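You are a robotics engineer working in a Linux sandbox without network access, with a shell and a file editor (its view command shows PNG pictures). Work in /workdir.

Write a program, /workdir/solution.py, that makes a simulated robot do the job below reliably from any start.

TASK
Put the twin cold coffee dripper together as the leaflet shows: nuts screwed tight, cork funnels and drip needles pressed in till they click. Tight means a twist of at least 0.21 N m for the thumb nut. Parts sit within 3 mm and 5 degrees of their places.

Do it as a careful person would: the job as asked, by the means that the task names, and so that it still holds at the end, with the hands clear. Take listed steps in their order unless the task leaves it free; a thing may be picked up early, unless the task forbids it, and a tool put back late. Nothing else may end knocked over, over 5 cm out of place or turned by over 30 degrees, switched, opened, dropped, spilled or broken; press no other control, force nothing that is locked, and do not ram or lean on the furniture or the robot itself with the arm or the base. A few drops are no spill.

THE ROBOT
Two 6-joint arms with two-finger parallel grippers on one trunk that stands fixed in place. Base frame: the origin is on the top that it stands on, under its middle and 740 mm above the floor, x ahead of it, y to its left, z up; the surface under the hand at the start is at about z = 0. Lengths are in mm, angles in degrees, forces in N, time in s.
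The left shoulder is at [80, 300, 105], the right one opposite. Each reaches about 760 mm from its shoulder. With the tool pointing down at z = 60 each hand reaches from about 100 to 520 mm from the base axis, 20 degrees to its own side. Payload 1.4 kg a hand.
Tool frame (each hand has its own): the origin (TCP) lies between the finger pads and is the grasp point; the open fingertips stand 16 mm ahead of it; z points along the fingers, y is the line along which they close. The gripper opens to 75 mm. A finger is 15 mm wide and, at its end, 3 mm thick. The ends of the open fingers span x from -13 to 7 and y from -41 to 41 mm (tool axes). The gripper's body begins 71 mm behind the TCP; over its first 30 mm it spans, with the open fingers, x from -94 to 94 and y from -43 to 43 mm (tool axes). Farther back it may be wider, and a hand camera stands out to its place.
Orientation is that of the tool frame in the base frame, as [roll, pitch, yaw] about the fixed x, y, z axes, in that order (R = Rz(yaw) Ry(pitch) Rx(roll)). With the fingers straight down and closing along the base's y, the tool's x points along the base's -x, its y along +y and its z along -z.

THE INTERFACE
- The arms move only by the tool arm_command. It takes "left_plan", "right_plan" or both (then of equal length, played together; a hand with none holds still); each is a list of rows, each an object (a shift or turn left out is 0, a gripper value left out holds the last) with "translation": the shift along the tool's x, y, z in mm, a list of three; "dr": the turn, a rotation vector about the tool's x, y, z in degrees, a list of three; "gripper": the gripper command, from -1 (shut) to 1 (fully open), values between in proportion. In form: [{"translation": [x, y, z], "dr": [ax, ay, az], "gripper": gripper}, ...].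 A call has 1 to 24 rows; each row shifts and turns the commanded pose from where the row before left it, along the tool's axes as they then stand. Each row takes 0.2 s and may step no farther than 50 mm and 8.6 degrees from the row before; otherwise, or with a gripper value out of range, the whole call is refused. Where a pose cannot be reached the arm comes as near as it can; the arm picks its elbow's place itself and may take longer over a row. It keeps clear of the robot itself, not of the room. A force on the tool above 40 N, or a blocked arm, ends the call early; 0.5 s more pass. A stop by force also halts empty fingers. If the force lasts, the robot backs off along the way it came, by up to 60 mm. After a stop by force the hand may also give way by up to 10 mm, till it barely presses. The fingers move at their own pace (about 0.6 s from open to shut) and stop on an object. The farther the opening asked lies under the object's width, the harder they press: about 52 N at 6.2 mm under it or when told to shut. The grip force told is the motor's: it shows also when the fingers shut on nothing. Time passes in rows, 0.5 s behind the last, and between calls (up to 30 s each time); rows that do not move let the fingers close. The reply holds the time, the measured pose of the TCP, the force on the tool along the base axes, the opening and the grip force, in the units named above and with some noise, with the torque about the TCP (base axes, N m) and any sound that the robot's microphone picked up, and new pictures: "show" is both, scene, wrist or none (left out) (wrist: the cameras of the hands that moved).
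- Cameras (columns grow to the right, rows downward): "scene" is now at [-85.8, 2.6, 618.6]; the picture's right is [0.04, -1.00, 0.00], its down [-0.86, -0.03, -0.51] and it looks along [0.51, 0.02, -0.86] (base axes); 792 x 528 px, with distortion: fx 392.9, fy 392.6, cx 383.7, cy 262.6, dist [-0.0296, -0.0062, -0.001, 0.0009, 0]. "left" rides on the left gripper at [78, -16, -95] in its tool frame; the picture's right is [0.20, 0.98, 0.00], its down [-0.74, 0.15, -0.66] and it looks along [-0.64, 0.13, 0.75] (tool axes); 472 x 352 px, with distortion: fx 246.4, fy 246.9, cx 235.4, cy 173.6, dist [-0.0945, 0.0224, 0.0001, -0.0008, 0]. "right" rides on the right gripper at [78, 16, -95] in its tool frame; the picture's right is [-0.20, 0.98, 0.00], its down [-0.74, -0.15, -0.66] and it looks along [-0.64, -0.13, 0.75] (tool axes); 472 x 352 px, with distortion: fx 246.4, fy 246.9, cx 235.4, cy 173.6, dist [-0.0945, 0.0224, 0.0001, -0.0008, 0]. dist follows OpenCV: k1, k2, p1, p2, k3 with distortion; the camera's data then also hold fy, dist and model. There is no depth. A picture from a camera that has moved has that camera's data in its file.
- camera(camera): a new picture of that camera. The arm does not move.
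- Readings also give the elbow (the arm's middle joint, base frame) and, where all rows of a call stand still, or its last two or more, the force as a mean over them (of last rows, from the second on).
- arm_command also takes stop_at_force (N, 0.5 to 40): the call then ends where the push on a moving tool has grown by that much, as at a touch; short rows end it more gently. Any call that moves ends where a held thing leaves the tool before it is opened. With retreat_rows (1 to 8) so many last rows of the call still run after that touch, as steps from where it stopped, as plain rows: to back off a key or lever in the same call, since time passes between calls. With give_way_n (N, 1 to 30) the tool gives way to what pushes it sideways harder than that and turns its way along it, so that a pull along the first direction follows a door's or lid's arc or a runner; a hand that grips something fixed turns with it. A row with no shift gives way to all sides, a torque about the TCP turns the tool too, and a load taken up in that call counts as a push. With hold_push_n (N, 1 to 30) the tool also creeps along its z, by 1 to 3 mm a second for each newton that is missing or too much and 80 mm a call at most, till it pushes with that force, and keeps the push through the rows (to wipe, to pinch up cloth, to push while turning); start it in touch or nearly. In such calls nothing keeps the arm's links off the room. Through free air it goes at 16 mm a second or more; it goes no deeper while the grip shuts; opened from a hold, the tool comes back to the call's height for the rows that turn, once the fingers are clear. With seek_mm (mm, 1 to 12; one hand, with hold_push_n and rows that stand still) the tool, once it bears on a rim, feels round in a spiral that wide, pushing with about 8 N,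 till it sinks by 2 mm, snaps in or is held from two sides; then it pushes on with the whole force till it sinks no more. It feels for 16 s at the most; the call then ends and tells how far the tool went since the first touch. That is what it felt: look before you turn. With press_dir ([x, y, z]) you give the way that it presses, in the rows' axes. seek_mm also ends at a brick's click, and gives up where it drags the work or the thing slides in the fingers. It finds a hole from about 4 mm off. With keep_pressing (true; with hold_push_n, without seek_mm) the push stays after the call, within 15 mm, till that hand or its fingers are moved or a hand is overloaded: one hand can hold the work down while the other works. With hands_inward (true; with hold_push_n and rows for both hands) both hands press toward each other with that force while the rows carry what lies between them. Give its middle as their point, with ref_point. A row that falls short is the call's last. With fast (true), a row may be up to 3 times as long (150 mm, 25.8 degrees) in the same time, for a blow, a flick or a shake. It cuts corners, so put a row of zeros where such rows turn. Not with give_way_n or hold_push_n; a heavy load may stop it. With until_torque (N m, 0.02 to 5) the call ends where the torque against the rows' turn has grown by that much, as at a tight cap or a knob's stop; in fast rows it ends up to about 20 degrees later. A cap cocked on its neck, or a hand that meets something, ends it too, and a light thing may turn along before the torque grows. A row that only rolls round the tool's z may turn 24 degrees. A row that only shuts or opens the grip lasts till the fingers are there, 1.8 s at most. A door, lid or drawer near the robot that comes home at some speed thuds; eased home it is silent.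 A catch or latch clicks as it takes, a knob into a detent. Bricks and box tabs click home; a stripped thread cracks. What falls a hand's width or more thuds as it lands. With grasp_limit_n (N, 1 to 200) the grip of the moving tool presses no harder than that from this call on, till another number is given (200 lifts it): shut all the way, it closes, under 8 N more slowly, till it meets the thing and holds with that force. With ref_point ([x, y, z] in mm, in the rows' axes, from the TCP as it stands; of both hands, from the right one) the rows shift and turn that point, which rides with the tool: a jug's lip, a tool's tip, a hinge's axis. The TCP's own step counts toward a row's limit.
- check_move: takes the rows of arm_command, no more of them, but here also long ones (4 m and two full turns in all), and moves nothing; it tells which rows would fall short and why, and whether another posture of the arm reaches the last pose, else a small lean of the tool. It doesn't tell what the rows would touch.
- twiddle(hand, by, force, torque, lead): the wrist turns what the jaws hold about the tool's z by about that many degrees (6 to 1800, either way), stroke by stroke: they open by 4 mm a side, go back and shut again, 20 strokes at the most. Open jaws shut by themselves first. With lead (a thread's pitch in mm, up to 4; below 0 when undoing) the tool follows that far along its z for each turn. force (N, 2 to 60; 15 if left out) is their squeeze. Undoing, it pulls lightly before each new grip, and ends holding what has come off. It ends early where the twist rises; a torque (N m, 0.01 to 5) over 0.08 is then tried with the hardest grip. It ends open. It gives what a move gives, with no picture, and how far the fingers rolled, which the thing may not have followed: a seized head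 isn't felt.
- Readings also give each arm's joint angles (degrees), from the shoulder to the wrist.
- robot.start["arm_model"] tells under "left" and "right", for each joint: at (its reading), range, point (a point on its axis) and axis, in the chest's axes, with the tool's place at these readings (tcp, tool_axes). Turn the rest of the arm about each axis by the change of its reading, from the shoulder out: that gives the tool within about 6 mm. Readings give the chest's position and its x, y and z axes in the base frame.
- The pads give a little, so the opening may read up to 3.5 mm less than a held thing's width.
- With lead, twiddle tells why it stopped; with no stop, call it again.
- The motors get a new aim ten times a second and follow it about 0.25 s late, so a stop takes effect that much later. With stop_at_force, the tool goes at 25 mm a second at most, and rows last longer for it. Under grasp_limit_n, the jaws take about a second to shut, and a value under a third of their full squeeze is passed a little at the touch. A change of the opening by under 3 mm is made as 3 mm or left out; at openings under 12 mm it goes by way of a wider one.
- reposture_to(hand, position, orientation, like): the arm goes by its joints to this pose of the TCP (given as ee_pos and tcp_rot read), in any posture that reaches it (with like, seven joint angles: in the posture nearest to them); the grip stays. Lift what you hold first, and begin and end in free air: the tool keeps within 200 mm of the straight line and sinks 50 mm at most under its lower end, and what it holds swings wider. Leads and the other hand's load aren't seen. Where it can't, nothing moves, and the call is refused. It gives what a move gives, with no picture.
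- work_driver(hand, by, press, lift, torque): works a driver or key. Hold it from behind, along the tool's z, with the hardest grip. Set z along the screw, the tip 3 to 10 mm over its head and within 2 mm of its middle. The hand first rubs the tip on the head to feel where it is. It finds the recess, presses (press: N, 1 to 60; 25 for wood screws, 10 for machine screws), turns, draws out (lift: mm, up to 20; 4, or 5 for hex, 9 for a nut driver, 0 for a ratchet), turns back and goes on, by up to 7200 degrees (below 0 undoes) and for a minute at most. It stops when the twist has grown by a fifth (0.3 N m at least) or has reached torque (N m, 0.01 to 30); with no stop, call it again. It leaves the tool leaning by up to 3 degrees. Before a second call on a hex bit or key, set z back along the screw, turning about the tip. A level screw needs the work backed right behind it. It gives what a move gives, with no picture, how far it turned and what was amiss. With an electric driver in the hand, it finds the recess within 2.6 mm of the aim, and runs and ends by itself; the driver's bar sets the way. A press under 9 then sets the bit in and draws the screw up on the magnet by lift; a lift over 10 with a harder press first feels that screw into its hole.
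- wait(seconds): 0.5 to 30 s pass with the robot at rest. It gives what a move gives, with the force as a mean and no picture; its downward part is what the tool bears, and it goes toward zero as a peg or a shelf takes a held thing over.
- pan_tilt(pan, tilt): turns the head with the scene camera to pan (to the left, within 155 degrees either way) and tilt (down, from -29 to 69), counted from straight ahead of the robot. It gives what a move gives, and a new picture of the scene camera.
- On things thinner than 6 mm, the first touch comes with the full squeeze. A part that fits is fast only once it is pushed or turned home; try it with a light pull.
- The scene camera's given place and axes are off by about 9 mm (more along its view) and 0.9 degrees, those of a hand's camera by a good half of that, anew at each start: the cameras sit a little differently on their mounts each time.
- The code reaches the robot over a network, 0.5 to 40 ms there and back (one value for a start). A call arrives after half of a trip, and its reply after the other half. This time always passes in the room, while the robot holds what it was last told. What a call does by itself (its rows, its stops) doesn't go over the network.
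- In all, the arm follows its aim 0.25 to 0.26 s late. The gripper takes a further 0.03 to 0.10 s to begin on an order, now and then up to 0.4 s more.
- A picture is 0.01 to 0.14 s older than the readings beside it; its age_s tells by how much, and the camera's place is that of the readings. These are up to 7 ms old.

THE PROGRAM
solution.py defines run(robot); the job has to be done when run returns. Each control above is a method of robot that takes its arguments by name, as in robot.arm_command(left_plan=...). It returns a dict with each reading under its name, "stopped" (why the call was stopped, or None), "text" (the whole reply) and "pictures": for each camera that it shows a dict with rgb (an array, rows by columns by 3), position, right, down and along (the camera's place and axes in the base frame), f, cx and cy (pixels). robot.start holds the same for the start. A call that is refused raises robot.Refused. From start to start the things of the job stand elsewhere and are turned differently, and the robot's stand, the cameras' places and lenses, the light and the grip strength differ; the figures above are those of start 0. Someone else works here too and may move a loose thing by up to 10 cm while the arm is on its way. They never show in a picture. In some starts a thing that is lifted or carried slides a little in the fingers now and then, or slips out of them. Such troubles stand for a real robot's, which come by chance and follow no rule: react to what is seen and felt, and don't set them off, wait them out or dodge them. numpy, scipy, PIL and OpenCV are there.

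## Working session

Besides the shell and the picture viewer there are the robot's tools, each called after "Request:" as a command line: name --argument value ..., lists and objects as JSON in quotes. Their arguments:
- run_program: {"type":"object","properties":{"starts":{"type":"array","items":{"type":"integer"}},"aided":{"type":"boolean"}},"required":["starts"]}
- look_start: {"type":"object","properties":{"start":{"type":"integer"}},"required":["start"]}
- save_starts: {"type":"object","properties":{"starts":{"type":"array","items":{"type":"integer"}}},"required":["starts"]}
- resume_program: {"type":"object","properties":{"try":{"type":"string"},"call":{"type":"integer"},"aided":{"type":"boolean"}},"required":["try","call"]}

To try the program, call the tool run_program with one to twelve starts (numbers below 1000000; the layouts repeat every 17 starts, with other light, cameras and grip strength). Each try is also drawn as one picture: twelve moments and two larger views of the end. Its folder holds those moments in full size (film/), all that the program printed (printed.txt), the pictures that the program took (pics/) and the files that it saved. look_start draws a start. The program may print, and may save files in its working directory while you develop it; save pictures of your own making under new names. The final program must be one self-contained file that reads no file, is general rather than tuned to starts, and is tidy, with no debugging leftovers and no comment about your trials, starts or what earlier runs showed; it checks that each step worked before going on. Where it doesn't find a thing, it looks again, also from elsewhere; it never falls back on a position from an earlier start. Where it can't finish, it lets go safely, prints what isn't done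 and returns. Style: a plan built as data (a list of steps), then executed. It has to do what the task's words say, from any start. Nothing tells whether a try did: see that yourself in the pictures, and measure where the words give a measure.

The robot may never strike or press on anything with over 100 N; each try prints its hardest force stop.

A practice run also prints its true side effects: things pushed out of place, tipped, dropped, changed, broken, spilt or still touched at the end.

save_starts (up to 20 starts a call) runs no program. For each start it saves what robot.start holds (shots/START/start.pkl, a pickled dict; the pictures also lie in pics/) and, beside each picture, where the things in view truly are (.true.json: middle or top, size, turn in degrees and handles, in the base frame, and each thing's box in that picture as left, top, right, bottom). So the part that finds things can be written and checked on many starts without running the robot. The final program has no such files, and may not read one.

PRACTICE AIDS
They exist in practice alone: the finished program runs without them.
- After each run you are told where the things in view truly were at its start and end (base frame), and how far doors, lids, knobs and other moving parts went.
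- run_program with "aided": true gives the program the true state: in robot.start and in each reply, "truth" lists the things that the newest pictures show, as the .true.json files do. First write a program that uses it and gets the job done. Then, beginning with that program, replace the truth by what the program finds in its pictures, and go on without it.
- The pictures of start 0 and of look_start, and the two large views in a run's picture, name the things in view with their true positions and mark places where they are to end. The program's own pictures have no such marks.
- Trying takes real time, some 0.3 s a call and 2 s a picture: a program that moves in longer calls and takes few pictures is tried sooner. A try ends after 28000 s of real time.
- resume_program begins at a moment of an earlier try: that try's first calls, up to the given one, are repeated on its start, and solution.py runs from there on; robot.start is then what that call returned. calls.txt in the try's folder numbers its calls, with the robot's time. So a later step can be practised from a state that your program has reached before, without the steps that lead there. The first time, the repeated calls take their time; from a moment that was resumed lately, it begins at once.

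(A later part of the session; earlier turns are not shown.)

View /tmp/m1.png

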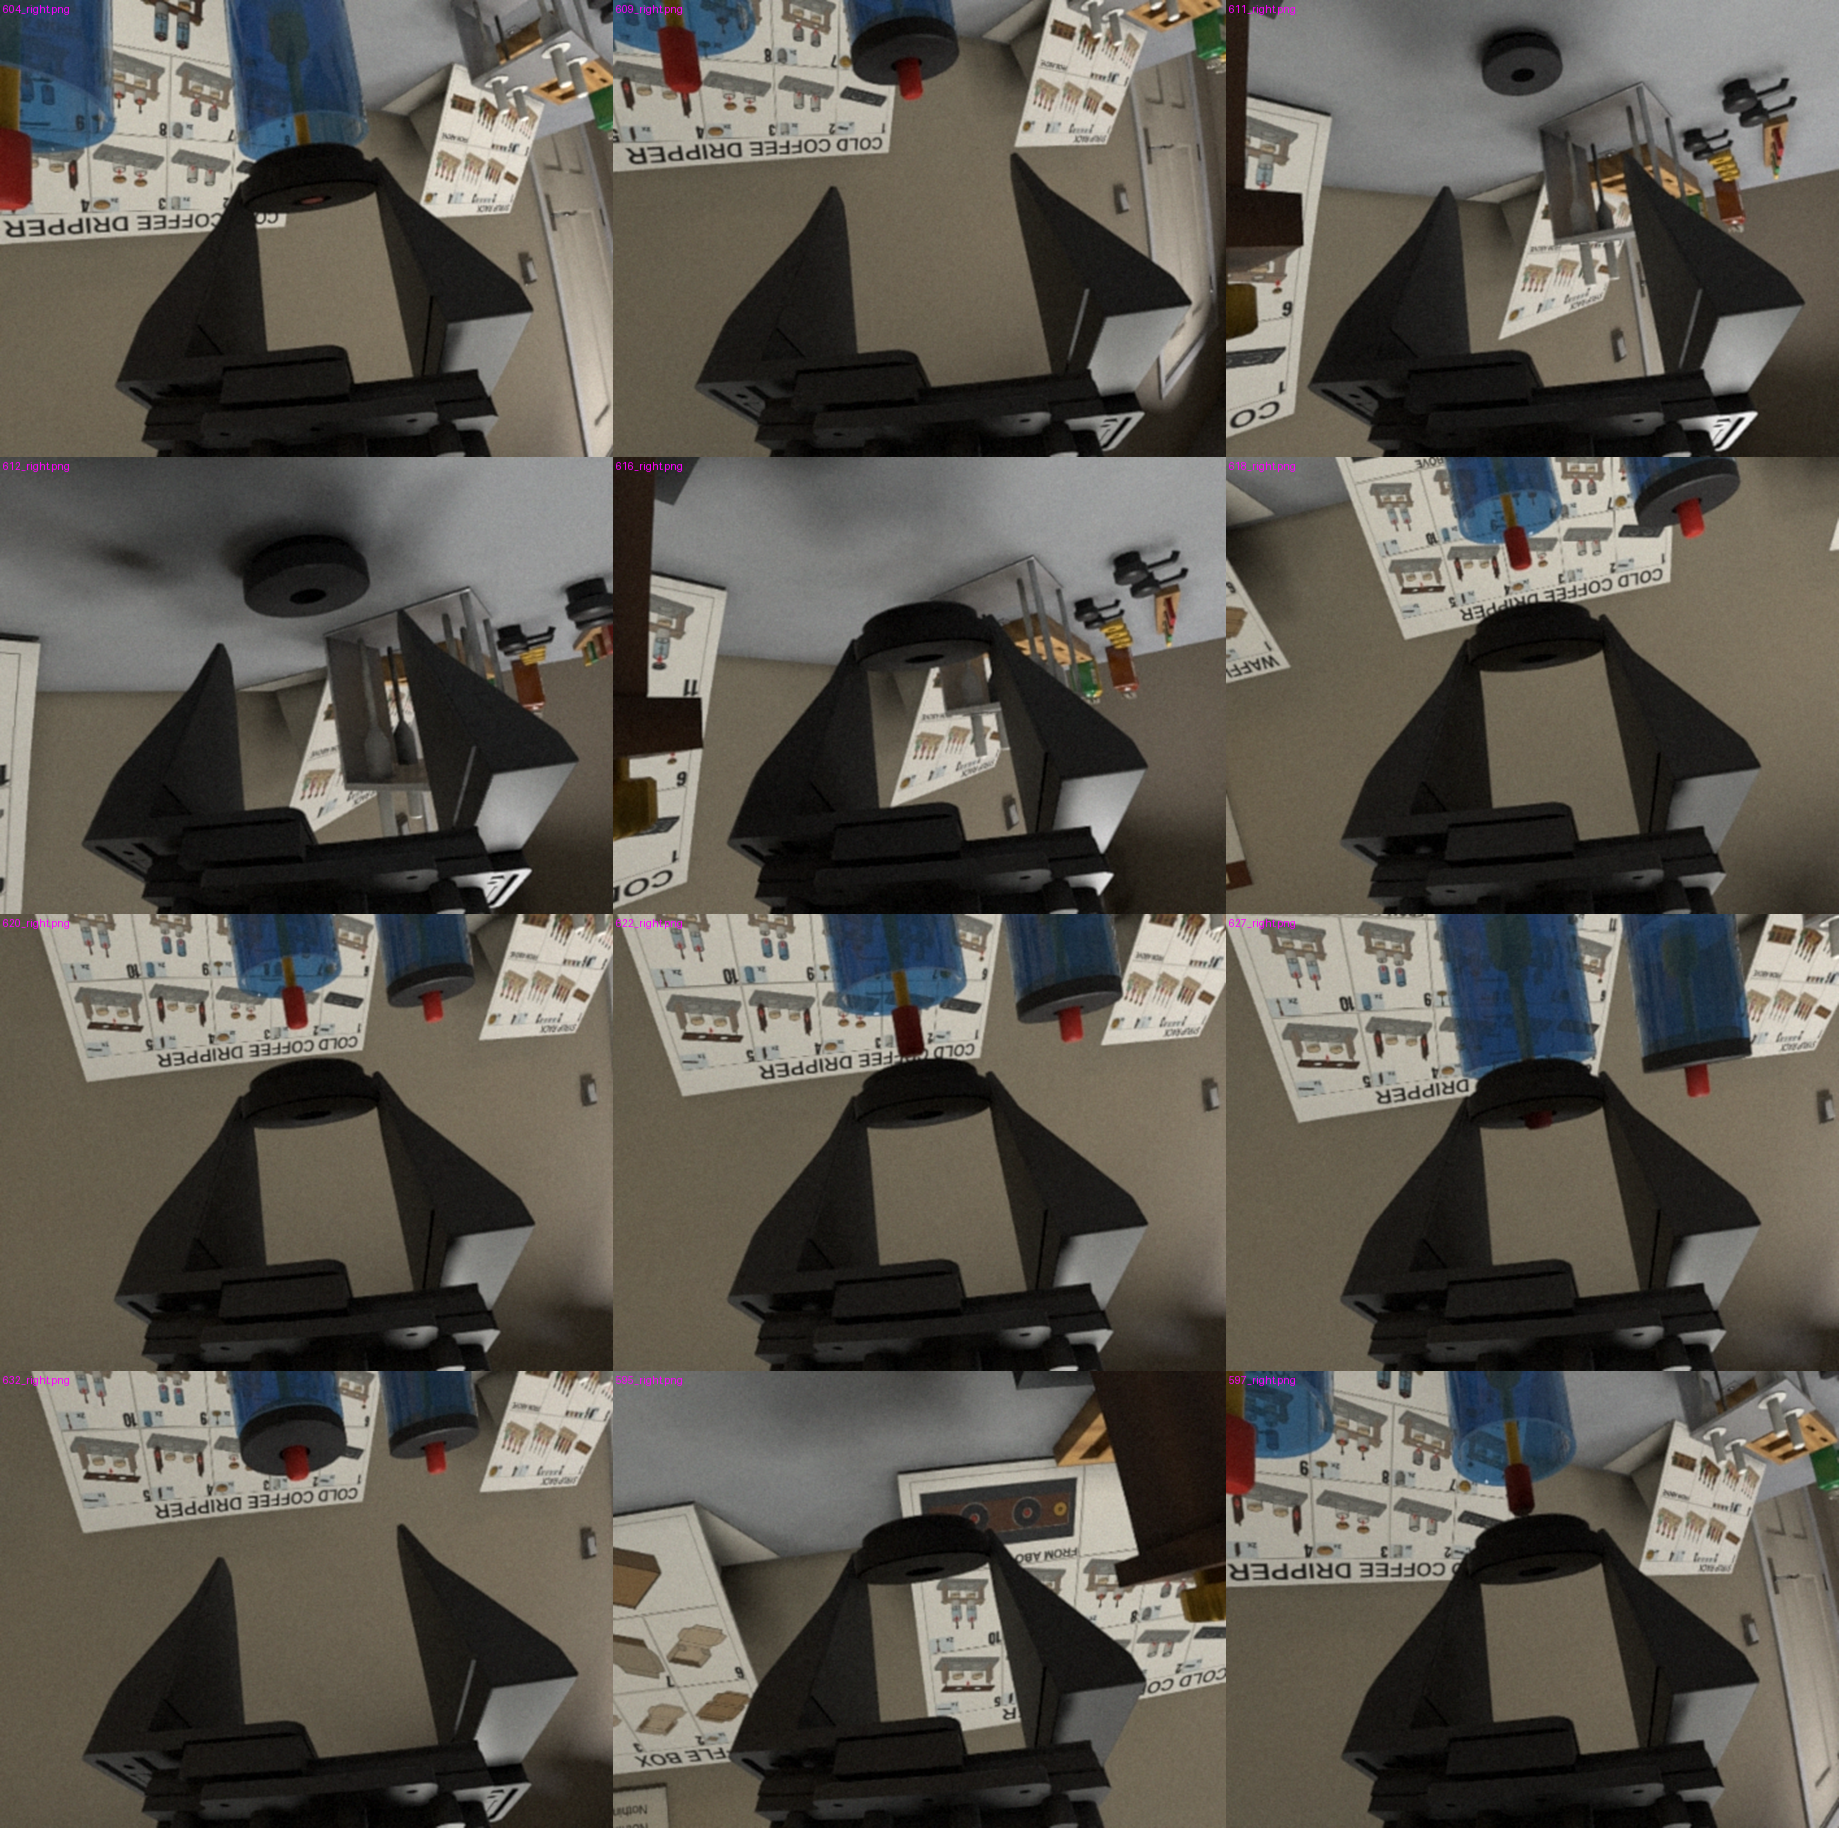

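View /tmp/m2.png

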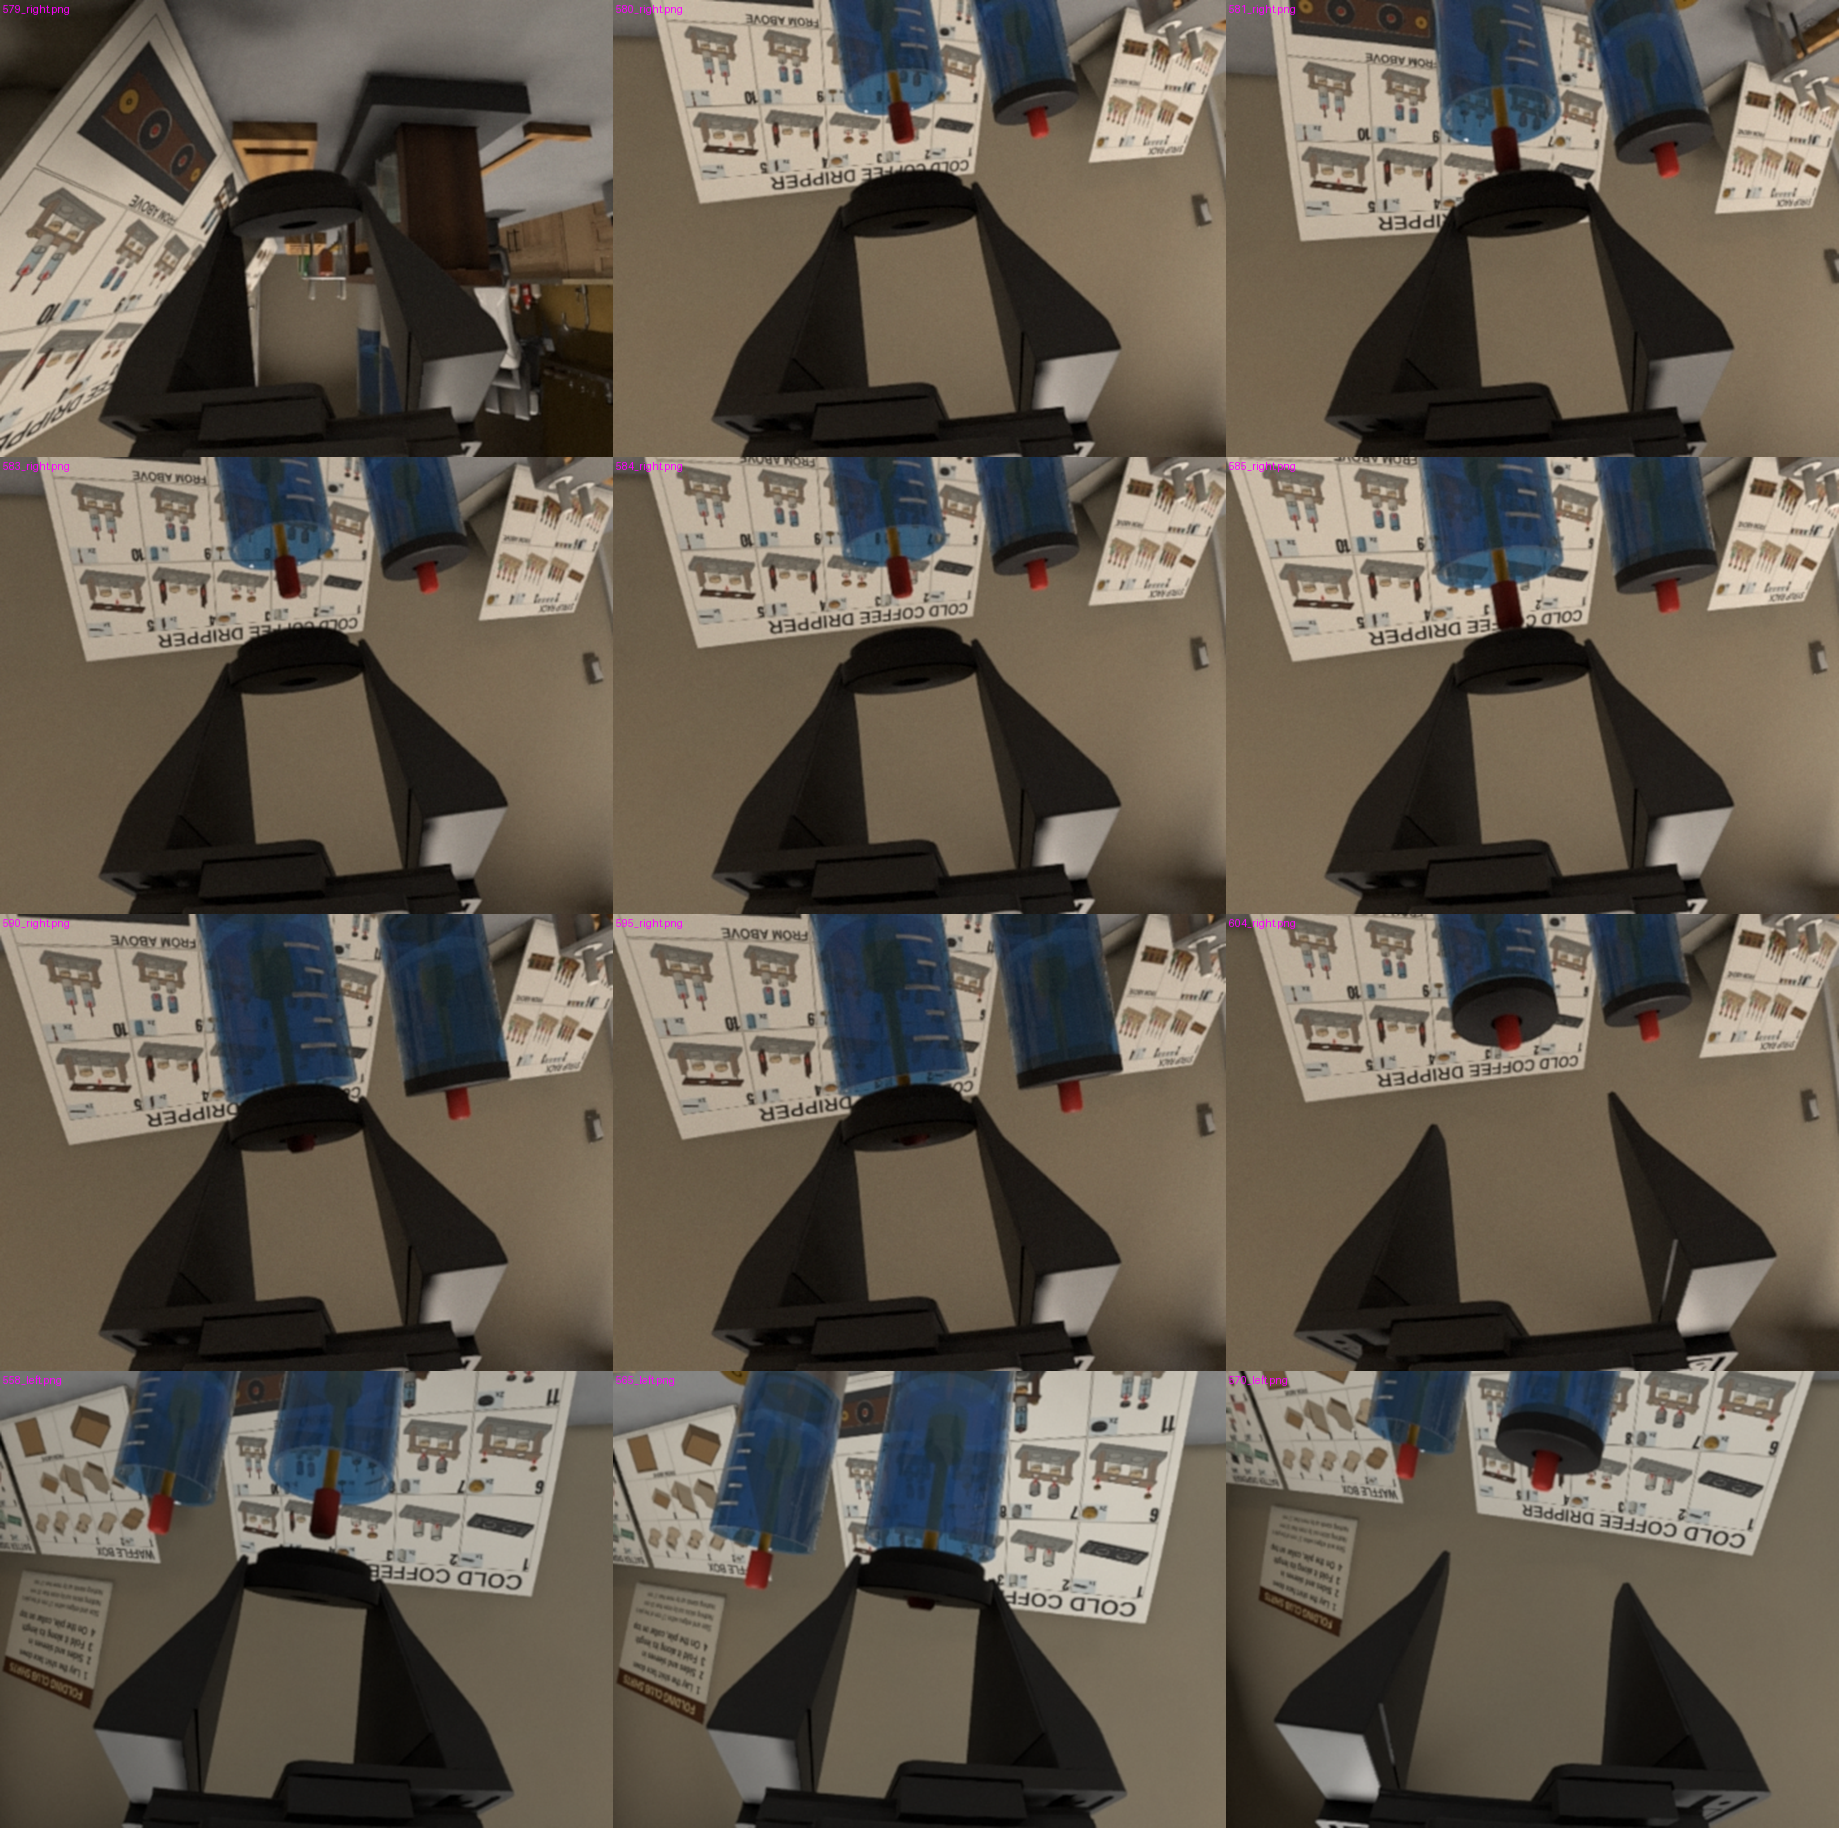

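```bash
cd /workdir; cat dev/harness.py; cat dev/st.py; awk '/^STEP fit the right lid/,0' runs/070_start*/log.txt | head -60 | cut -c1-220
```

```text
import pickle,time,sys,os,traceback
np.set_printoptions(precision=2,suppress=True,linewidth=250)
NAMES={'coffee flask':'flask','cork funnel':'cork','dripper leg':'leg','dripper shelf':'shelf','thumb nut':'nut','grounds cup':'cup','mesh filter':'filter','water tank':'tank','drip needle':'needle','tank lid':'lid'}
class Log:
    def __init__(s,r,n=0): s.r=r; s.start=r.start; s.Refused=r.Refused; s.f=open('log.txt','w'); s.n=n; s.k=0; s.t0=time.time(); s.truth=[]; s.clock=0; s.y0=0
    def __getattr__(s,n):
        def f(**k):
            t=time.time()
            try: o=getattr(s.r,n)(**k)
            except s.r.Refused as e: s.say('  REFUSED',n,e);raise
            s.n+=1;s.clock=o.get('clock',s.clock)
            if o.get('pictures'): s.truth=o.get('truth',[])
            h='left' if 'left_plan' in k or k.get('hand')=='left' or k.get('camera')=='left' else 'right'
            extra={a:b for a,b in o.items() if not a.startswith(('left_','right_','chest','head','text','truth','pictures','clock','left joints','right joints')) and b is not None}
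            s.say(f"  #{s.n} {n} {h} t={o.get('clock')} real={time.time()-t:.1f} rows={len(k.get(h+'_plan',[]))} F={o.get(h+'_contact_force')} w={o.get(h+'_grip_width')} {extra or ''}")
            return o
        return f
    def say(s,*a): print(*[round(x,2) if isinstance(x,float) else x for x in a],file=s.f,flush=True)
def draw(view,things,others=None,S=2,col=(0,255,0),img=None):
    if img is None: img=cv2.resize(view.rgb,None,fx=S,fy=S,interpolation=cv2.INTER_CUBIC)
    for t in things:
        P,_=view.visible_edges(t,things if others is None else others,5)
        for u in view.project(P): cv2.circle(img,tuple(np.round(((u+.5)*S-.5)*8).astype(int)),7,col,-1,cv2.LINE_AA,3)
    return img
class Pk(pickle.Pickler):
    def persistent_id(s,o):
        if o is LOG: return ('log',)
        if isinstance(o,type) and globals().get(o.__name__) is o and o.__module__==Thing.__module__: return ('cls',o.__name__)
        if isinstance(o,Shape):
            for k,v in SHAPES.items():
                if v is o: return ('shape',k)
        if isinstance(o,View): return ('none',)
class Upk(pickle.Unpickler):
    def persistent_load(s,p): return LOG if p[0]=='log' else globals()[p[1]] if p[0]=='cls' else SHAPES[p[1]] if p[0]=='shape' else None
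def DEV(tag,*a):
    if tag=='view':
        name,view,things,others=a;LOG.k+=1;f=f'v{LOG.k:03d}_{name}.jpg';cv2.imwrite(f,np.ascontiguousarray(draw(view,things,others)[...,::-1]),[1,88]);LOG.say('   pic',f)
    elif tag=='changes':
        v,ch,new=a;im=v.rgb.copy();im[ch]=im[ch]*0.6+[0,0,100];im[new>0]=[255,0,0];LOG.k+=1;f=f'v{LOG.k:03d}_changes.jpg';cv2.imwrite(f,np.ascontiguousarray(im[...,::-1]),[1,88]);LOG.say('   pic',f)
    elif tag=='truth':
        arm,th=a;c=[t for t in LOG.truth if NAMES.get(t['name'])==th.kind];mid=apply(th.pose,[0,0,th.shape.height/2])
        if c:
            t=min(c,key=lambda t:norm(np.array(t['centre'])-mid));LOG.say('   truth',th.kind,t['centre'],t['foot_top_z'],'tilt',t['tilt'],'yaw',t['yaw'],'| believed-true',mid[:2]-t['centre'][:2],round(th.foot[2]-t['foot_top_z'][0],1),'tilt',round(tilt_of(th.pose),1))
    elif tag=='stack':
        job,step,label=a
        if step.kind=='needle':
            arm=job.arm;LOG.camera(camera=arm.name);p=job.seat_pose(step)[:2,3]
            LOG.say('STACK',step.place,label,round(heading_of(arm.tool())),apply(arm.tool(),HOLDS['needle'].pads).round(2).tolist(),[(NAMES[t['name']],t['centre'],t['tilt']) for t in LOG.truth if NAMES.get(t['name']) in('needle','tank','cup') and norm(np.array(t['centre'][:2])-p)<25])
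    elif tag=='world':
        LOG.y0=a[0].world.base.foot[1]
        for t in a[0].world.things: LOG.say('   thing',t.kind,t.foot,round(yaw_of(t.pose),1))
        for x in a[0].arms: LOG.say('   errors',x.name,x.errors)
    elif tag=='step':
        job,step=a;f=f'state_{LOG.n}.pkl';c=job.world.clutter;c.field=c.field.astype(np.float16);Pk(open(f,'wb')).dump((job,step));c.field=c.field.astype(float)
        LOG.say('STEP',str(step),f,'sim',LOG.clock,'real',round(time.time()-LOG.t0))
    else: LOG.say(tag,*a)
_run=run
def run(robot):
    global LOG
    conf=eval(open('/workdir/dev/conf.txt').read());LOG=Log(robot)
    try:
        if isinstance(conf.get('resume'),list):
            clock=lambda f:float([l for l in open('/workdir/runs/'+f.split('/')[0]+'/log.txt') if l.startswith('STEP') and f.split('/')[1] in l][0].split()[-3])
            conf['resume']=min(conf['resume'],key=lambda f:abs(clock(f)-robot.start['clock']))
        if conf.get('resume'):
            LOG.n=int(conf['resume'].split('_')[-1][:-4]);job,step=Upk(open('/workdir/runs/'+conf['resume'],'rb')).load();job.world.clutter.field=job.world.clutter.field.astype(float);job.world.clutter.__dict__.setdefault('furniture',[]);job.__dict__.setdefault('slides',[]);job.world.__dict__.setdefault('lost_kinds',set());job.world.__dict__.setdefault('surveyed',{t.kind:t.pose for t in job.world.first_seen});job.world.hints=[]
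            for a in job.arms: a.__dict__.setdefault('hold',a.load and HOLDS[a.load.kind])
            plan=build_plan();plan=plan[plan.index(step):][:conf.get('steps',99)]
            if conf.get('exp'): exec(open('/workdir/dev/'+conf['exp']).read(),dict(globals(),job=job,step=step))
            else:
                for st in plan: job.attempt(st)
                job.withdraw()
        else:
            if conf.get('steps'):
                full=build_plan();globals()['build_plan']=lambda:full[:conf['steps']]
            LOG.say('cwd',os.getcwd());dice=np.random.default_rng(int(abs(robot.start['left_ee_pos'][0])*10+abs(robot.start['right_ee_pos'][2])*1e4))
            if dice.random()<conf.get('inspect',0):
                old=Job.seems_seated;Job.seems_seated=lambda *a:old(*a) and False
            if conf.get('drop'):
                todo=[k for k in conf['drop'] if dice.random()<conf.get('share',1)];send=Arm.send
                def dropping(self,aims,openings,show='none',**o):
                    if self.load and not openings and len(aims)>7 and self.load.kind in todo and dice.random()<0.4:
                        todo.remove(self.load.kind);k=int(dice.integers(4,len(aims)))
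                        send(self,aims[:k],{k-3:min(self.opening+7,75)});send(self,[self.aim]*3,{0:0});LOG.say('NOTE dropped',self.load.kind,self.load.foot,self.reply.get('heard'))
                        raise Trouble('dropped for practice')
                    return send(self,aims,openings,show,**o)
                Arm.send=dropping
            if conf.get('exp'):
                job=Job(LOG);job.survey();exec(open('/workdir/dev/'+conf['exp']).read(),dict(globals(),job=job,conf=conf,dice=dice))
            else: _run(LOG)
    except Exception: LOG.say('CRASH',traceback.format_exc());print('CRASH',traceback.format_exc()[-300:])
    if not conf.get('resume'): LOG.pan_tilt(pan=float(np.degrees(np.arctan2(LOG.y0,450))),tilt=48.)
    LOG.say('FINAL',[(NAMES.get(t['name'],t['name']),t['centre'],t['tilt']) for t in LOG.truth])
    LOG.say('END sim',LOG.clock,'real',round(time.time()-LOG.t0),'cpu',round(time.process_time()),'rss',__import__('resource').getrusage(0).ru_maxrss//1024)
exec(open('/workdir/dev/inhand_data.py').read().split("if __name__")[0])
def load(f):
    job,step=Upk(open('/workdir/runs/'+f,'rb')).load();job.world.clutter.field=job.world.clutter.field.astype(float);job.world.__dict__.setdefault('searched',True);job.world.__dict__.setdefault('changes',None);job.world.__dict__.setdefault('given_up',[]);job.world.__dict__.setdefault('fallen_kinds',set());job.world.clutter.__dict__.setdefault('furniture',[]);job.__dict__.setdefault('slides',[]);job.world.__dict__.setdefault('lost_kinds',set());job.world.__dict__.setdefault('surveyed',{t.kind:t.pose for t in job.world.first_seen})
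    for a in job.arms: a.__dict__.setdefault('hold',a.load and HOLDS[a.load.kind])
    return job,step
def states(run): return sorted([f.split('runs/')[1] for f in glob.glob(f'/workdir/runs/{run}/state_*.pkl')],key=lambda f:int(f.split('_')[-1][:-4]))
RUNS=[f'039_start{k}' for k in (1,3,4,6,7)]+[f'043_start{k}' for k in (0,2,5,8,9,10,11,12,13,14,15,16)]
def view_of(run,jpg,job,opening=46.):
    png=original('/workdir/runs/'+run,jpg);p=picture(png);arm=next(a for a in job.arms if a.name in png)
    told=shift(*p['position']);told[:3,:3]=Rotation.from_matrix(np.c_[p['right'],p['down'],p['along']]).as_matrix()
    nominal=np.diag([1.0,arm.side,1.0,1.0])@CAMERA_MOUNT@np.diag([arm.side,1.0,1.0,1.0])
    arm.joints=inverse_kinematics(told@inv(nominal),arm.side,np.inf);arm.opening=opening
    return arm.view({'pictures':{arm.name:p}})
STEP fit the right lid state_558.pkl sim 1163.8 real 2027
take lid [404.76 478.9    0.  ] left 53.85 42.0 -0.0 to [372.06 222.88 272.  ] 0.0
route 4 [ 43.81 -11.69 120.56  37.72  28.44  33.72]
  #559 arm_command left t=1169.0 real=6.0 rows=16 F=[-0.1, -0.8, 1.2] w=74.9 
review lid [404.76 478.9    0.  ] [-1.75 -0.35  0.  ] 0.87
   pic v195_approach.jpg
  #560 arm_command left t=1171.3 real=3.1 rows=8 F=[-1.2, 1.0, 0.3] w=74.9 
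review lid [403.01 478.55   0.  ] [-0.37 -1.75  0.  ] 0.45
pinpoint [ 2.53  0.33 -1.46]
   pic v196_look.jpg
   truth lid [405.0, 474.0, 8.0] [0.0, 16.0] tilt 0 yaw 70.0 | believed-true [0.17 3.13] -1.5 tilt 0.0
  #561 arm_command left t=1172.6 real=1.3 rows=3 F=[-0.9, -0.2, 1.9] w=74.9 
settle [1.43 0.18 7.35] [-0.9, -0.2, 1.9]
  #562 arm_command left t=1173.3 real=0.8 rows=1 F=[-2.9, -1.0, 1.1] w=74.9 
settle [-1.26 -0.4  -1.3 ] [-2.9, -1.0, 1.1]
  #563 arm_command left t=1174.0 real=0.9 rows=1 F=[-3.2, -1.8, 0.4] w=74.9 
settle [-1.46 -0.61 -2.69] [-3.2, -1.8, 0.4]
  #564 arm_command left t=1174.8 real=0.8 rows=1 F=[-2.0, -1.4, -0.1] w=74.9 
  #565 arm_command left t=1176.5 real=3.0 rows=5 F=[-1.6, -1.2, 0.4] w=54.1 
gripped 54.1 [-1.09  0.17 -0.92  0.1  -0.28  0.17]
  #566 arm_command left t=1179.0 real=4.7 rows=10 F=[0.6, -0.9, -1.1] w=54.1 
inhand [ 0.03  0.11  0.85  0.22  0.77 -0.  ] 102.9 [-1.62 -0.06  1.26  0.2   1.99 -0.01] 97.6
   truth lid [331.0, 473.0, 108.0] [98.0, 117.0] tilt 2 yaw 70.0 | believed-true [0.29 3.32] 0.7 tilt 1.5
   pic v197_inhand.jpg
bring 28.57 -0.06
route 4 [-21.18 -15.52  74.07  71.33 -13.03 -17.9 ]
  #567 arm_command left t=1183.8 real=8.5 rows=19 F=[-0.2, 1.8, -3.2] w=54.1 
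inhand [-0.04  0.1   0.86  0.12  0.78 -0.  ] 99.68 [-1.7  -0.08  1.24  0.14  2.49 -0.01] 95.15
   truth lid [341.0, 221.0, 343.0] [331.0, 356.0] tilt 9 yaw 69.0 | believed-true [0.8  3.95] 3.3 tilt 9.0
   pic v198_inhand.jpg
  #568 arm_command left t=1186.1 real=4.8 rows=8 F=[-1.6, -0.5, -2.5] w=54.1 
inhand [ 0.06  0.1   0.84  0.13  0.76 -0.  ] 100.34 [-1.58 -0.05  1.28  0.27  2.06 -0.01] 92.23
   truth lid [370.0, 217.0, 322.0] [314.0, 330.0] tilt 0 yaw 70.0 | believed-true [1.34 5.39] -0.8 tilt 0.3
   pic v199_inhand.jpg
locate [ 0.42  1.36 -0.26 -0.01 -0.02  0.  ] 0.71 {('shelf', 0.0): array([0.46, 1.51])}
   pic v200_seat.jpg
goal [0. 0. 0.] [ 1.    3.25 -0.27 -0.01 -0.02  0.01]
  #569 arm_command left t=1188.0 real=3.1 rows=4 F=[1.5, -0.8, 2.5] w=54.1 
poise [-1.5  -1.06 -1.33]
  #570 arm_command left t=1189.3 real=2.4 rows=4 F=[0.8, -1.9, 2.6] w=54.1 
poise [ 0.47 -0.54 -1.49]
  #571 arm_command left t=1190.4 real=1.5 rows=3 F=[1.8, -1.0, 3.5] w=54.1 
lower [ 0.31 -0.45 27.05  0.22  0.09 -0.14] 28 30.5
  #572 arm_command left t=1191.5 real=2.0 rows=3 F=[3.2, -0.9, 4.3] w=54.1 
lower [ 0.83  0.8  14.8   0.29  0.1  -0.07] 15.5 20.5
  #573 camera left t=None real=0.9 rows=0 F=None w=None {'taken': ''}
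locate [ 0.99  1.4   0.16 -0.38  0.08 -0.01] 0.56 {('tank', -50.0): array([0.18, 0.37]), ('shelf', 0.0): array([1.09, 1.55])}
   pic v201_seat.jpg
goal [0. 0. 0.] [ 2.37  3.52  0.12 -0.38  0.08  0.01]
  #574 arm_command left t=1193.4 real=4.6 rows=4 F=[0.8, -0.8, 0.8] w=54.1 
poise [0.66 0.81 0.3 ]
  #575 arm_command left t=1194.7 real=3.2 rows=4 F=[2.6, 0.1, 4.3] w=54.1 
poise [-0.01  0.1  -0.82]
  #576 arm_command left t=1195.8 real=3.0 rows=3 F=[1.0, -1.1, 2.8] w=54.1 
lower [ 1.16  0.3   4.56 -0.24 -0.13  0.04] 3 8.0
  #577 arm_command left t=1196.5 real=2.4 rows=1 F=[-1.5, -0.5, -1.1] w=54.1 
  #578 arm_command left t=1198.0 real=2.9 rows=4 F=[-0.7, -0.3, -0.4] w=74.9 
  #579 arm_command left t=1201.0 real=3.1 rows=12 F=[1.2, -0.2, 2.6] w=74.9 
locate [ 0.34  0.63 -0.69 -0.01 -0.03  0.  ] 0.36 {('shelf', 0.0): array([0.38, 0.7 ])}
   pic v202_seat.jpg
```

```bash
cd /workdir && sed -n 1,330p src/c_vision.py
```

```text
# ---------------------------------------------------------------------------
# Pictures, and fitting the edges of known shapes to them
# ---------------------------------------------------------------------------
class View:
    """One picture with the pose of the camera that took it, and what carried that camera."""

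    def __init__(self, picture, carrier=None):
        self.rgb, self.carrier = picture["rgb"], carrier
        self.pose = shift(*picture["position"])
        self.pose[:3, :3] = Rotation.from_matrix(np.c_[picture["right"], picture["down"], picture["along"]]).as_matrix()
        self.reading = self.pose  # what the carrier needs to tell where its camera was
        self.focal = np.array([picture["f"], picture.get("fy", picture["f"])])
        self.centre = np.array([picture["cx"], picture["cy"]])
        self.distortion = np.asarray(picture.get("dist", np.zeros(5)), float)
        self.masked = np.zeros(self.rgb.shape[:2], np.uint8)
        self.screen = np.zeros(4)  # a plane in the camera's frame, in front of which nothing is masked
        image = cv2.GaussianBlur(self.rgb.astype(np.float32), (0, 0), 0.6)
        self.take_edges(image, 10 / np.sqrt(cv2.GaussianBlur(image, (0, 0), 1.5) + 8))

    def take_edges(self, image, gain):
        """The gain evens out the picture's grain between light and shade."""
        self.gradient, self.gain = [cv2.Sobel(image, -1, dx, 1 - dx) / 8 for dx in (1, 0)], gain
        gx, gy = (gradient * gain for gradient in self.gradient)
        tensor = np.dstack([(gx * gx - gy * gy).mean(2), (2 * gx * gy).mean(2)])
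        self.grain = tensor / (norm(tensor, axis=2, keepdims=True) + 4)  # edge directions, by twice their angle

    def suited_to(self, kind):
        """This view, or for a glass vessel one whose edges are mostly those of its tint."""
        if not SHAPES[kind].clear:
            return self
        levels, view = 20 * np.sqrt(self.rgb.astype(np.float32) + 8), copy(self)
        light = cv2.GaussianBlur(levels.mean(2), (0, 0), 0.6)
        if kind == "flask":
            green = cv2.GaussianBlur(levels @ np.float32([-0.5, 1, -0.5]), (0, 0), 1.0)
            image = np.dstack([8 * cv2.GaussianBlur(np.clip(green - np.median(green), -4, 7), (0, 0), 1.2), 0.5 * light])
        else:
            image = np.dstack([cv2.GaussianBlur(levels @ np.float32([-1, 0, 1]), (0, 0), 0.8), 0.3 * light])
        view.take_edges(image, np.ones_like(image))
        return view

    @property
    def eye(self):
        return self.pose[:3, 3]

    def steepness(self, point):
        return (self.eye - point)[2] / norm(self.eye - point)

    def to_pixels(self, local):
        flat = local[..., :2] / np.maximum(local[..., 2:], 1e-3)
        x, y = flat[..., 0], flat[..., 1]
        r2 = np.minimum(x * x + y * y, 3)
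        k1, k2, p1, p2 = self.distortion[:4]
        gain = 1 + r2 * (k1 + r2 * k2)
        bent = [x * gain + 2 * p1 * x * y + p2 * (r2 + 2 * x * x), y * gain + p1 * (r2 + 2 * y * y) + 2 * p2 * x * y]
        return np.stack(bent, -1) * self.focal + self.centre

    def project(self, points):
        return self.to_pixels(apply(inv(self.pose), points))

    def on_level(self, pixels, z):
        """Where the rays through the pixels meet a level plane; NaN where they do not."""
        matrix = np.array([[self.focal[0], 0, self.centre[0]], [0, self.focal[1], self.centre[1]], [0, 0, 1]])
        flat = cv2.undistortPoints(np.asarray(pixels, float).reshape(-1, 1, 2), matrix, self.distortion)[:, 0]
        rays = np.c_[flat, np.ones(len(flat))] @ self.pose[:3, :3].T
        return self.eye + rays * ((z - self.eye[2]) / np.where(rays[:, 2] < -0.1, rays[:, 2], np.nan))[:, None]

    def pixel_grid(self, step):
        rows, columns = self.masked.shape
        return np.stack(np.meshgrid(np.arange(4, columns - 4, step), np.arange(4, rows - 4, step)), -1).reshape(-1, 2)

    def colours(self, things):
        """Lightness, red over green and green over blue as logarithms, counted from the table's own colour."""
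        red, green, blue = cv2.split(np.log(cv2.GaussianBlur(self.rgb.astype(np.float32), (0, 0), 0.8) + 6))
        colours = np.dstack([(red + green + blue) / 3, red - green, green - blue])
        spots = self.on_level(self.pixel_grid(12), 0)
        spots = spots[on_table(spots)]
        spots = spots[self.unhidden(spots, things)]
        seen = sample(colours, self.project(spots)) if len(spots) > 20 else colours[::12, ::12].reshape(-1, 3)
        greyest = seen[np.argsort(norm(seen[:, 1:], axis=1))[:int(0.7 * len(seen))]]
        return colours - np.median(seen[norm(seen[:, 1:] - np.median(greyest[:, 1:], 0), axis=1) < 0.08], 0)

    def spots(self, points):
        """The pixels of points, and which of them fall within the picture and not on a masked part of it."""
        local = apply(inv(self.pose), points)
        pixels = self.to_pixels(local)
        inside = (local[..., 2] > 20) & ((pixels > 3) & (pixels < np.array(self.rgb.shape[1::-1]) - 4)).all(-1)
        index = np.where(inside[..., None], pixels + 0.5, 0).astype(int)
        return pixels, inside & ((self.masked[index[..., 1], index[..., 0]] == 0) | (local @ self.screen[:3] + self.screen[3] > 0))

    def shows(self, points):
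        return self.spots(points)[1]

    def unhidden(self, points, things):
        keep = self.shows(points)
        for thing in things:
            if keep.any() and thing.near_sight(points[keep], self.eye):
                keep[keep] = ~thing.hides(points[keep], self.eye)
        return keep

    def mask_balls(self, balls):
        local = apply(inv(self.pose), balls[:, :3])
        around = np.array([[np.cos(a), np.sin(a), 0] for a in np.arange(0, 2 * np.pi, 0.5)])
        for centre, radius in zip(local, balls[:, 3]):
            if centre[2] > radius + 20:
                facing = Rotation.align_vectors(centre[None], UP[None])[0].apply(around)
                self.mask_hull(apply(self.pose, centre + radius * facing), 1)

    def mask_hull(self, points, margin):
        hull = cv2.convexHull(np.clip(self.project(points), -2e4, 2e4).round().astype(np.int32))
        cv2.fillConvexPoly(self.masked, hull, 1)
        cv2.polylines(self.masked, [hull], True, 1, 2 * margin + 1)

    def normals(self, points, directions):
        along = self.project(points + 0.2 * directions) - self.project(points)
        return along[..., ::-1] * [1, -1] / np.maximum(norm(along, axis=-1, keepdims=True), 1e-9)

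    def contrast(self, pixels, normals, steps):
        """Strength of the edge across the normals at some steps along them, less what runs the other way."""
        pixels, normals = pixels[:, None], normals[:, None]
        gx, gy = (sample(image, pixels + normals * steps[:, None]) * sample(self.gain, pixels) for image in self.gradient)
        nx, ny = normals[..., :1], normals[..., 1:]
        across, along = (np.sqrt((g * g).mean(-1)) for g in (gx * nx + gy * ny, gx * ny - gy * nx))
        return across - 0.5 * along

    def edges(self, thing, pixel_spacing=3.0):
        return thing.edges(self.eye, np.clip(pixel_spacing * norm(thing.foot - self.eye) / self.focal[0], 1.0, 12.0))

    def visible_edges(self, thing, others, pixel_spacing=3.0):
        points, directions = self.edges(thing, pixel_spacing)
        keep = self.unhidden(points, [other for other in others if other is not thing])
        return points[keep], directions[keep]

    def nearest_edges(self, points, normals, reach):
        """Offsets in pixels from the points to the nearest strong edges, and their strengths."""
        steps = np.arange(-reach - 0.5, reach + 0.6, 0.5)
        profile = self.contrast(self.project(points), normals, steps)
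        peaks = (profile[:, 1:-1] >= profile[:, :-2]) & (profile[:, 1:-1] > profile[:, 2:])
        merit = peaks * np.minimum(profile[:, 1:-1], 12) * np.exp(-((steps[1:-1] / reach) ** 2))
        best, rows = merit.argmax(1) + 1, np.arange(len(points))
        before, top, after = (profile[rows, best + k] for k in (-1, 0, 1))
        offsets = steps[best] + 0.25 * (before - after) / np.minimum(before - 2 * top + after, -1e-6)
        return np.clip(offsets, -reach, reach), np.where(merit.max(1) > 0, top, 0)

    def evidence(self, points, directions, reach):
        """Normal equations for a small motion of the points in the camera's frame."""
        if not len(points):
            return np.zeros((6, 6)), np.zeros(6)
        normals = self.normals(points, directions)
        offsets, strengths = self.nearest_edges(points, normals, reach)
        local = apply(inv(self.pose), points)
        pixels = self.to_pixels(local)
        slope = np.stack([((self.to_pixels(local + 0.01 * axis) - pixels) * normals).sum(1) / 0.01 for axis in np.eye(3)], 1)
        jacobian = np.c_[slope, np.radians(np.cross(local, slope))]
        weights = np.clip(strengths - FAINT_EDGE, 0, 3) / 3 / (1 + (offsets / max(0.4, reach / 3)) ** 2)
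        return jacobian.T @ (jacobian * weights[:, None]), jacobian.T @ (weights * offsets)

    def agreement(self, thing, others, reach=1.0):
        """Share of the thing's visible edges that the picture bears out, and how many there are."""
        points, directions = self.visible_edges(thing, others)
        if not len(points):
            return 0.0, 0
        offsets, strengths = self.nearest_edges(points, self.normals(points, directions), reach + 1)
        return float(np.mean((np.abs(offsets) < reach) & (strengths > 2 * FAINT_EDGE))), len(points)

    def alignment(self, points, normals, grain=None):
        """From -1 to 1, how well the picture's edges run across the normals at each of a stack of point sets."""
        pixels, shown = self.spots(points)
        return shown * (sample(self.grain if grain is None else grain, pixels) * doubled(normals)).sum(-1)

    def bears_out(self, thing, others):
        """From 0 to 1, how well a thing's edges match those of the picture in place and direction."""
        points, directions = self.visible_edges(thing, others)
        if not len(points):
            return 0.0
        return max(0.0, self.alignment(points, self.normals(points, directions)).mean()) * np.sqrt(self.agreement(thing, others)[0])

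    def tinting(self, thing, others):
        """From -1 to 1, along how much of a glass vessel's edges its tint grows towards its middle."""
        points, directions = self.visible_edges(thing, others)
        pixels, normals = self.project(points), self.normals(points, directions)
        inward = (normals * np.sign(((self.project(thing.middle) - pixels) * normals).sum(1, keepdims=True)))[:, None]
        across = pixels[:, None] + inward * np.arange(-3.0, 4.0)[:, None]
        slopes = np.stack([sample(gradient, across)[..., 0] for gradient in self.gradient], -1)
        return np.tanh((slopes * inward).sum((1, 2)) / 8).sum() / max(len(points), 0.7 * len(self.edges(thing)[0]))

    def support(self, thing, others):
        """How many more points of a thing's edges the picture speaks for than against, allowing them a pixel's play."""
        points, directions = self.visible_edges(thing, others)
        normals, pixels = self.normals(points, directions), self.project(points)
        best = np.max([(sample(self.grain, pixels + step * normals) * doubled(normals)).sum(-1) for step in (-1.2, 0, 1.2)], 0)
        return (np.clip(1.3 * best, -0.3, 1) - 0.4).sum()

    def rate(self, points, directions, frame, steps, blur):
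        """How well edge points lie on the blurred edges of the picture after each of some steps for nudge() in a frame."""
        grain = cv2.GaussianBlur(self.grain * ((self.masked == 0) | (blur < 1.2))[..., None], (0, 0), blur)
        normals, local, rates = self.normals(points, directions), apply(inv(frame), points), []
        for some in np.array_split(steps, len(steps) // 200 + 1):
            turns = frame[:3, :3] @ Rotation.from_rotvec(some[:, 3:], degrees=True).as_matrix()
            moved = local @ turns.transpose(0, 2, 1) + apply(frame, some[:, :3])[:, None]
            rates.append(self.alignment(moved, normals, grain).sum(1))
        return np.concatenate(rates)


FAINT_EDGE = 0.7


def doubled(normals):
    return np.c_[normals[:, 0] ** 2 - normals[:, 1] ** 2, 2 * normals[:, 0] * normals[:, 1]]


def on_table(points):
    """Which points are over the part of the table that the arms can reach."""
    with np.errstate(invalid="ignore"):
        return (points[..., 0] > -70) & (points[..., 0] < 780) & (np.abs(points[..., 1]) < 820)


def sample(image, pixels):
    flat = np.ascontiguousarray(pixels, np.float32).reshape(-1, 2)
    padded = np.resize(flat, (len(flat) // 1024 + 1, 1024, 2))
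    values = cv2.remap(image, padded, None, cv2.INTER_LINEAR, borderMode=cv2.BORDER_REPLICATE)
    return values.reshape(padded.shape[0] * 1024, -1)[:len(flat)].reshape(pixels.shape[:-1] + image.shape[2:])


def adjust(pairs, others, assign, spread, reaches, start=None):
    """Fit parameters so that things lie on their edges in the pictures.

    pairs lists (view, thing); assign(values) sets the poses of both from the parameters,
    whose prior is zero with the given spread. Returns their values.
    """
    spread = np.asarray(spread, float)
    values = np.zeros(len(spread)) if start is None else np.array(start, float)

    def relative(trial):
        assign(trial)
        return inv([view.pose for view, thing in pairs]) @ [thing.pose for view, thing in pairs]

    for reach in reaches:
        back = inv(relative(values))
        motions = np.array([relative(values + 1e-3 * unit) @ back for unit in np.eye(len(values))])
        spin = np.degrees(motions[..., [2, 0, 1], [1, 2, 0]] - motions[..., [1, 2, 0], [2, 0, 1]]) / 2
        slopes = np.concatenate([motions[..., :3, 3], spin], -1) / 1e-3
        assign(values)
        matrix, vector = np.diag(spread ** -2), -values * spread ** -2
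        for k, (view, thing) in enumerate(pairs):
            information, pull = view.evidence(*view.visible_edges(thing, others), reach)
            matrix += slopes[:, k] @ information @ slopes[:, k].T
            vector += slopes[:, k] @ pull
        values = values + np.linalg.solve(matrix, vector)
    assign(values)
    return values


def best_step(views, things, others, frame, spread, caution=0.0):
    """Search, from blurred to sharp, for the nudge() in a frame that puts the things' edges on those of the pictures.

    With caution, a step as long as the spread has to match better than none by that share.
    """
    edges = [np.vstack([np.hstack(view.visible_edges(thing, others, 5)) for thing in things]) for view in views]
    edges = [lines[::len(lines) // 350 + 1] for lines in edges]
    random, count = np.random.default_rng(0), min(2500, 12 ** np.count_nonzero(spread))
    steps = random.normal(size=(count, 6)) * spread
    for blur in (5, 4, 3, 2, 1.5, 1):
        rates = sum(view.rate(lines[:, :3], lines[:, 3:], frame, steps, blur) for view, lines in zip(views, edges))
        rates = rates - caution * np.abs(rates) * ((steps / np.maximum(spread, 1e-9)) ** 2).sum(1)
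        best = steps[np.argsort(-rates)[:10 + count // 100]]
        scatter = random.normal(size=(count // 4 + 30, len(best))) @ (best - best.mean(0)) * 0.6 / np.sqrt(len(best))
        jitter = random.normal(size=scatter.shape) * spread * 0.02 * blur
        steps = np.vstack([best, best[random.integers(len(best), size=len(scatter))] + scatter + jitter])
    return best[0] * (rates.max() > 0)


def align(views, things, others, frame, spread, reaches=(3, 2, 1.5, 1.5), search=False, caution=0.0):
    """Move things together onto their edges. The spread is that of shifts and turns in a frame; the step made there is returned."""
    poses, spread = [thing.pose for thing in things], np.asarray(spread, float)

    def assign(step):
        for thing, pose in zip(things, poses):
            thing.pose = frame @ nudge(step) @ inv(frame) @ pose

    start = best_step(views, things, others, frame, spread, caution) if search else None
    return adjust([(view, thing) for view in views for thing in things], others, assign, np.maximum(spread, 1e-3), reaches, start)
```

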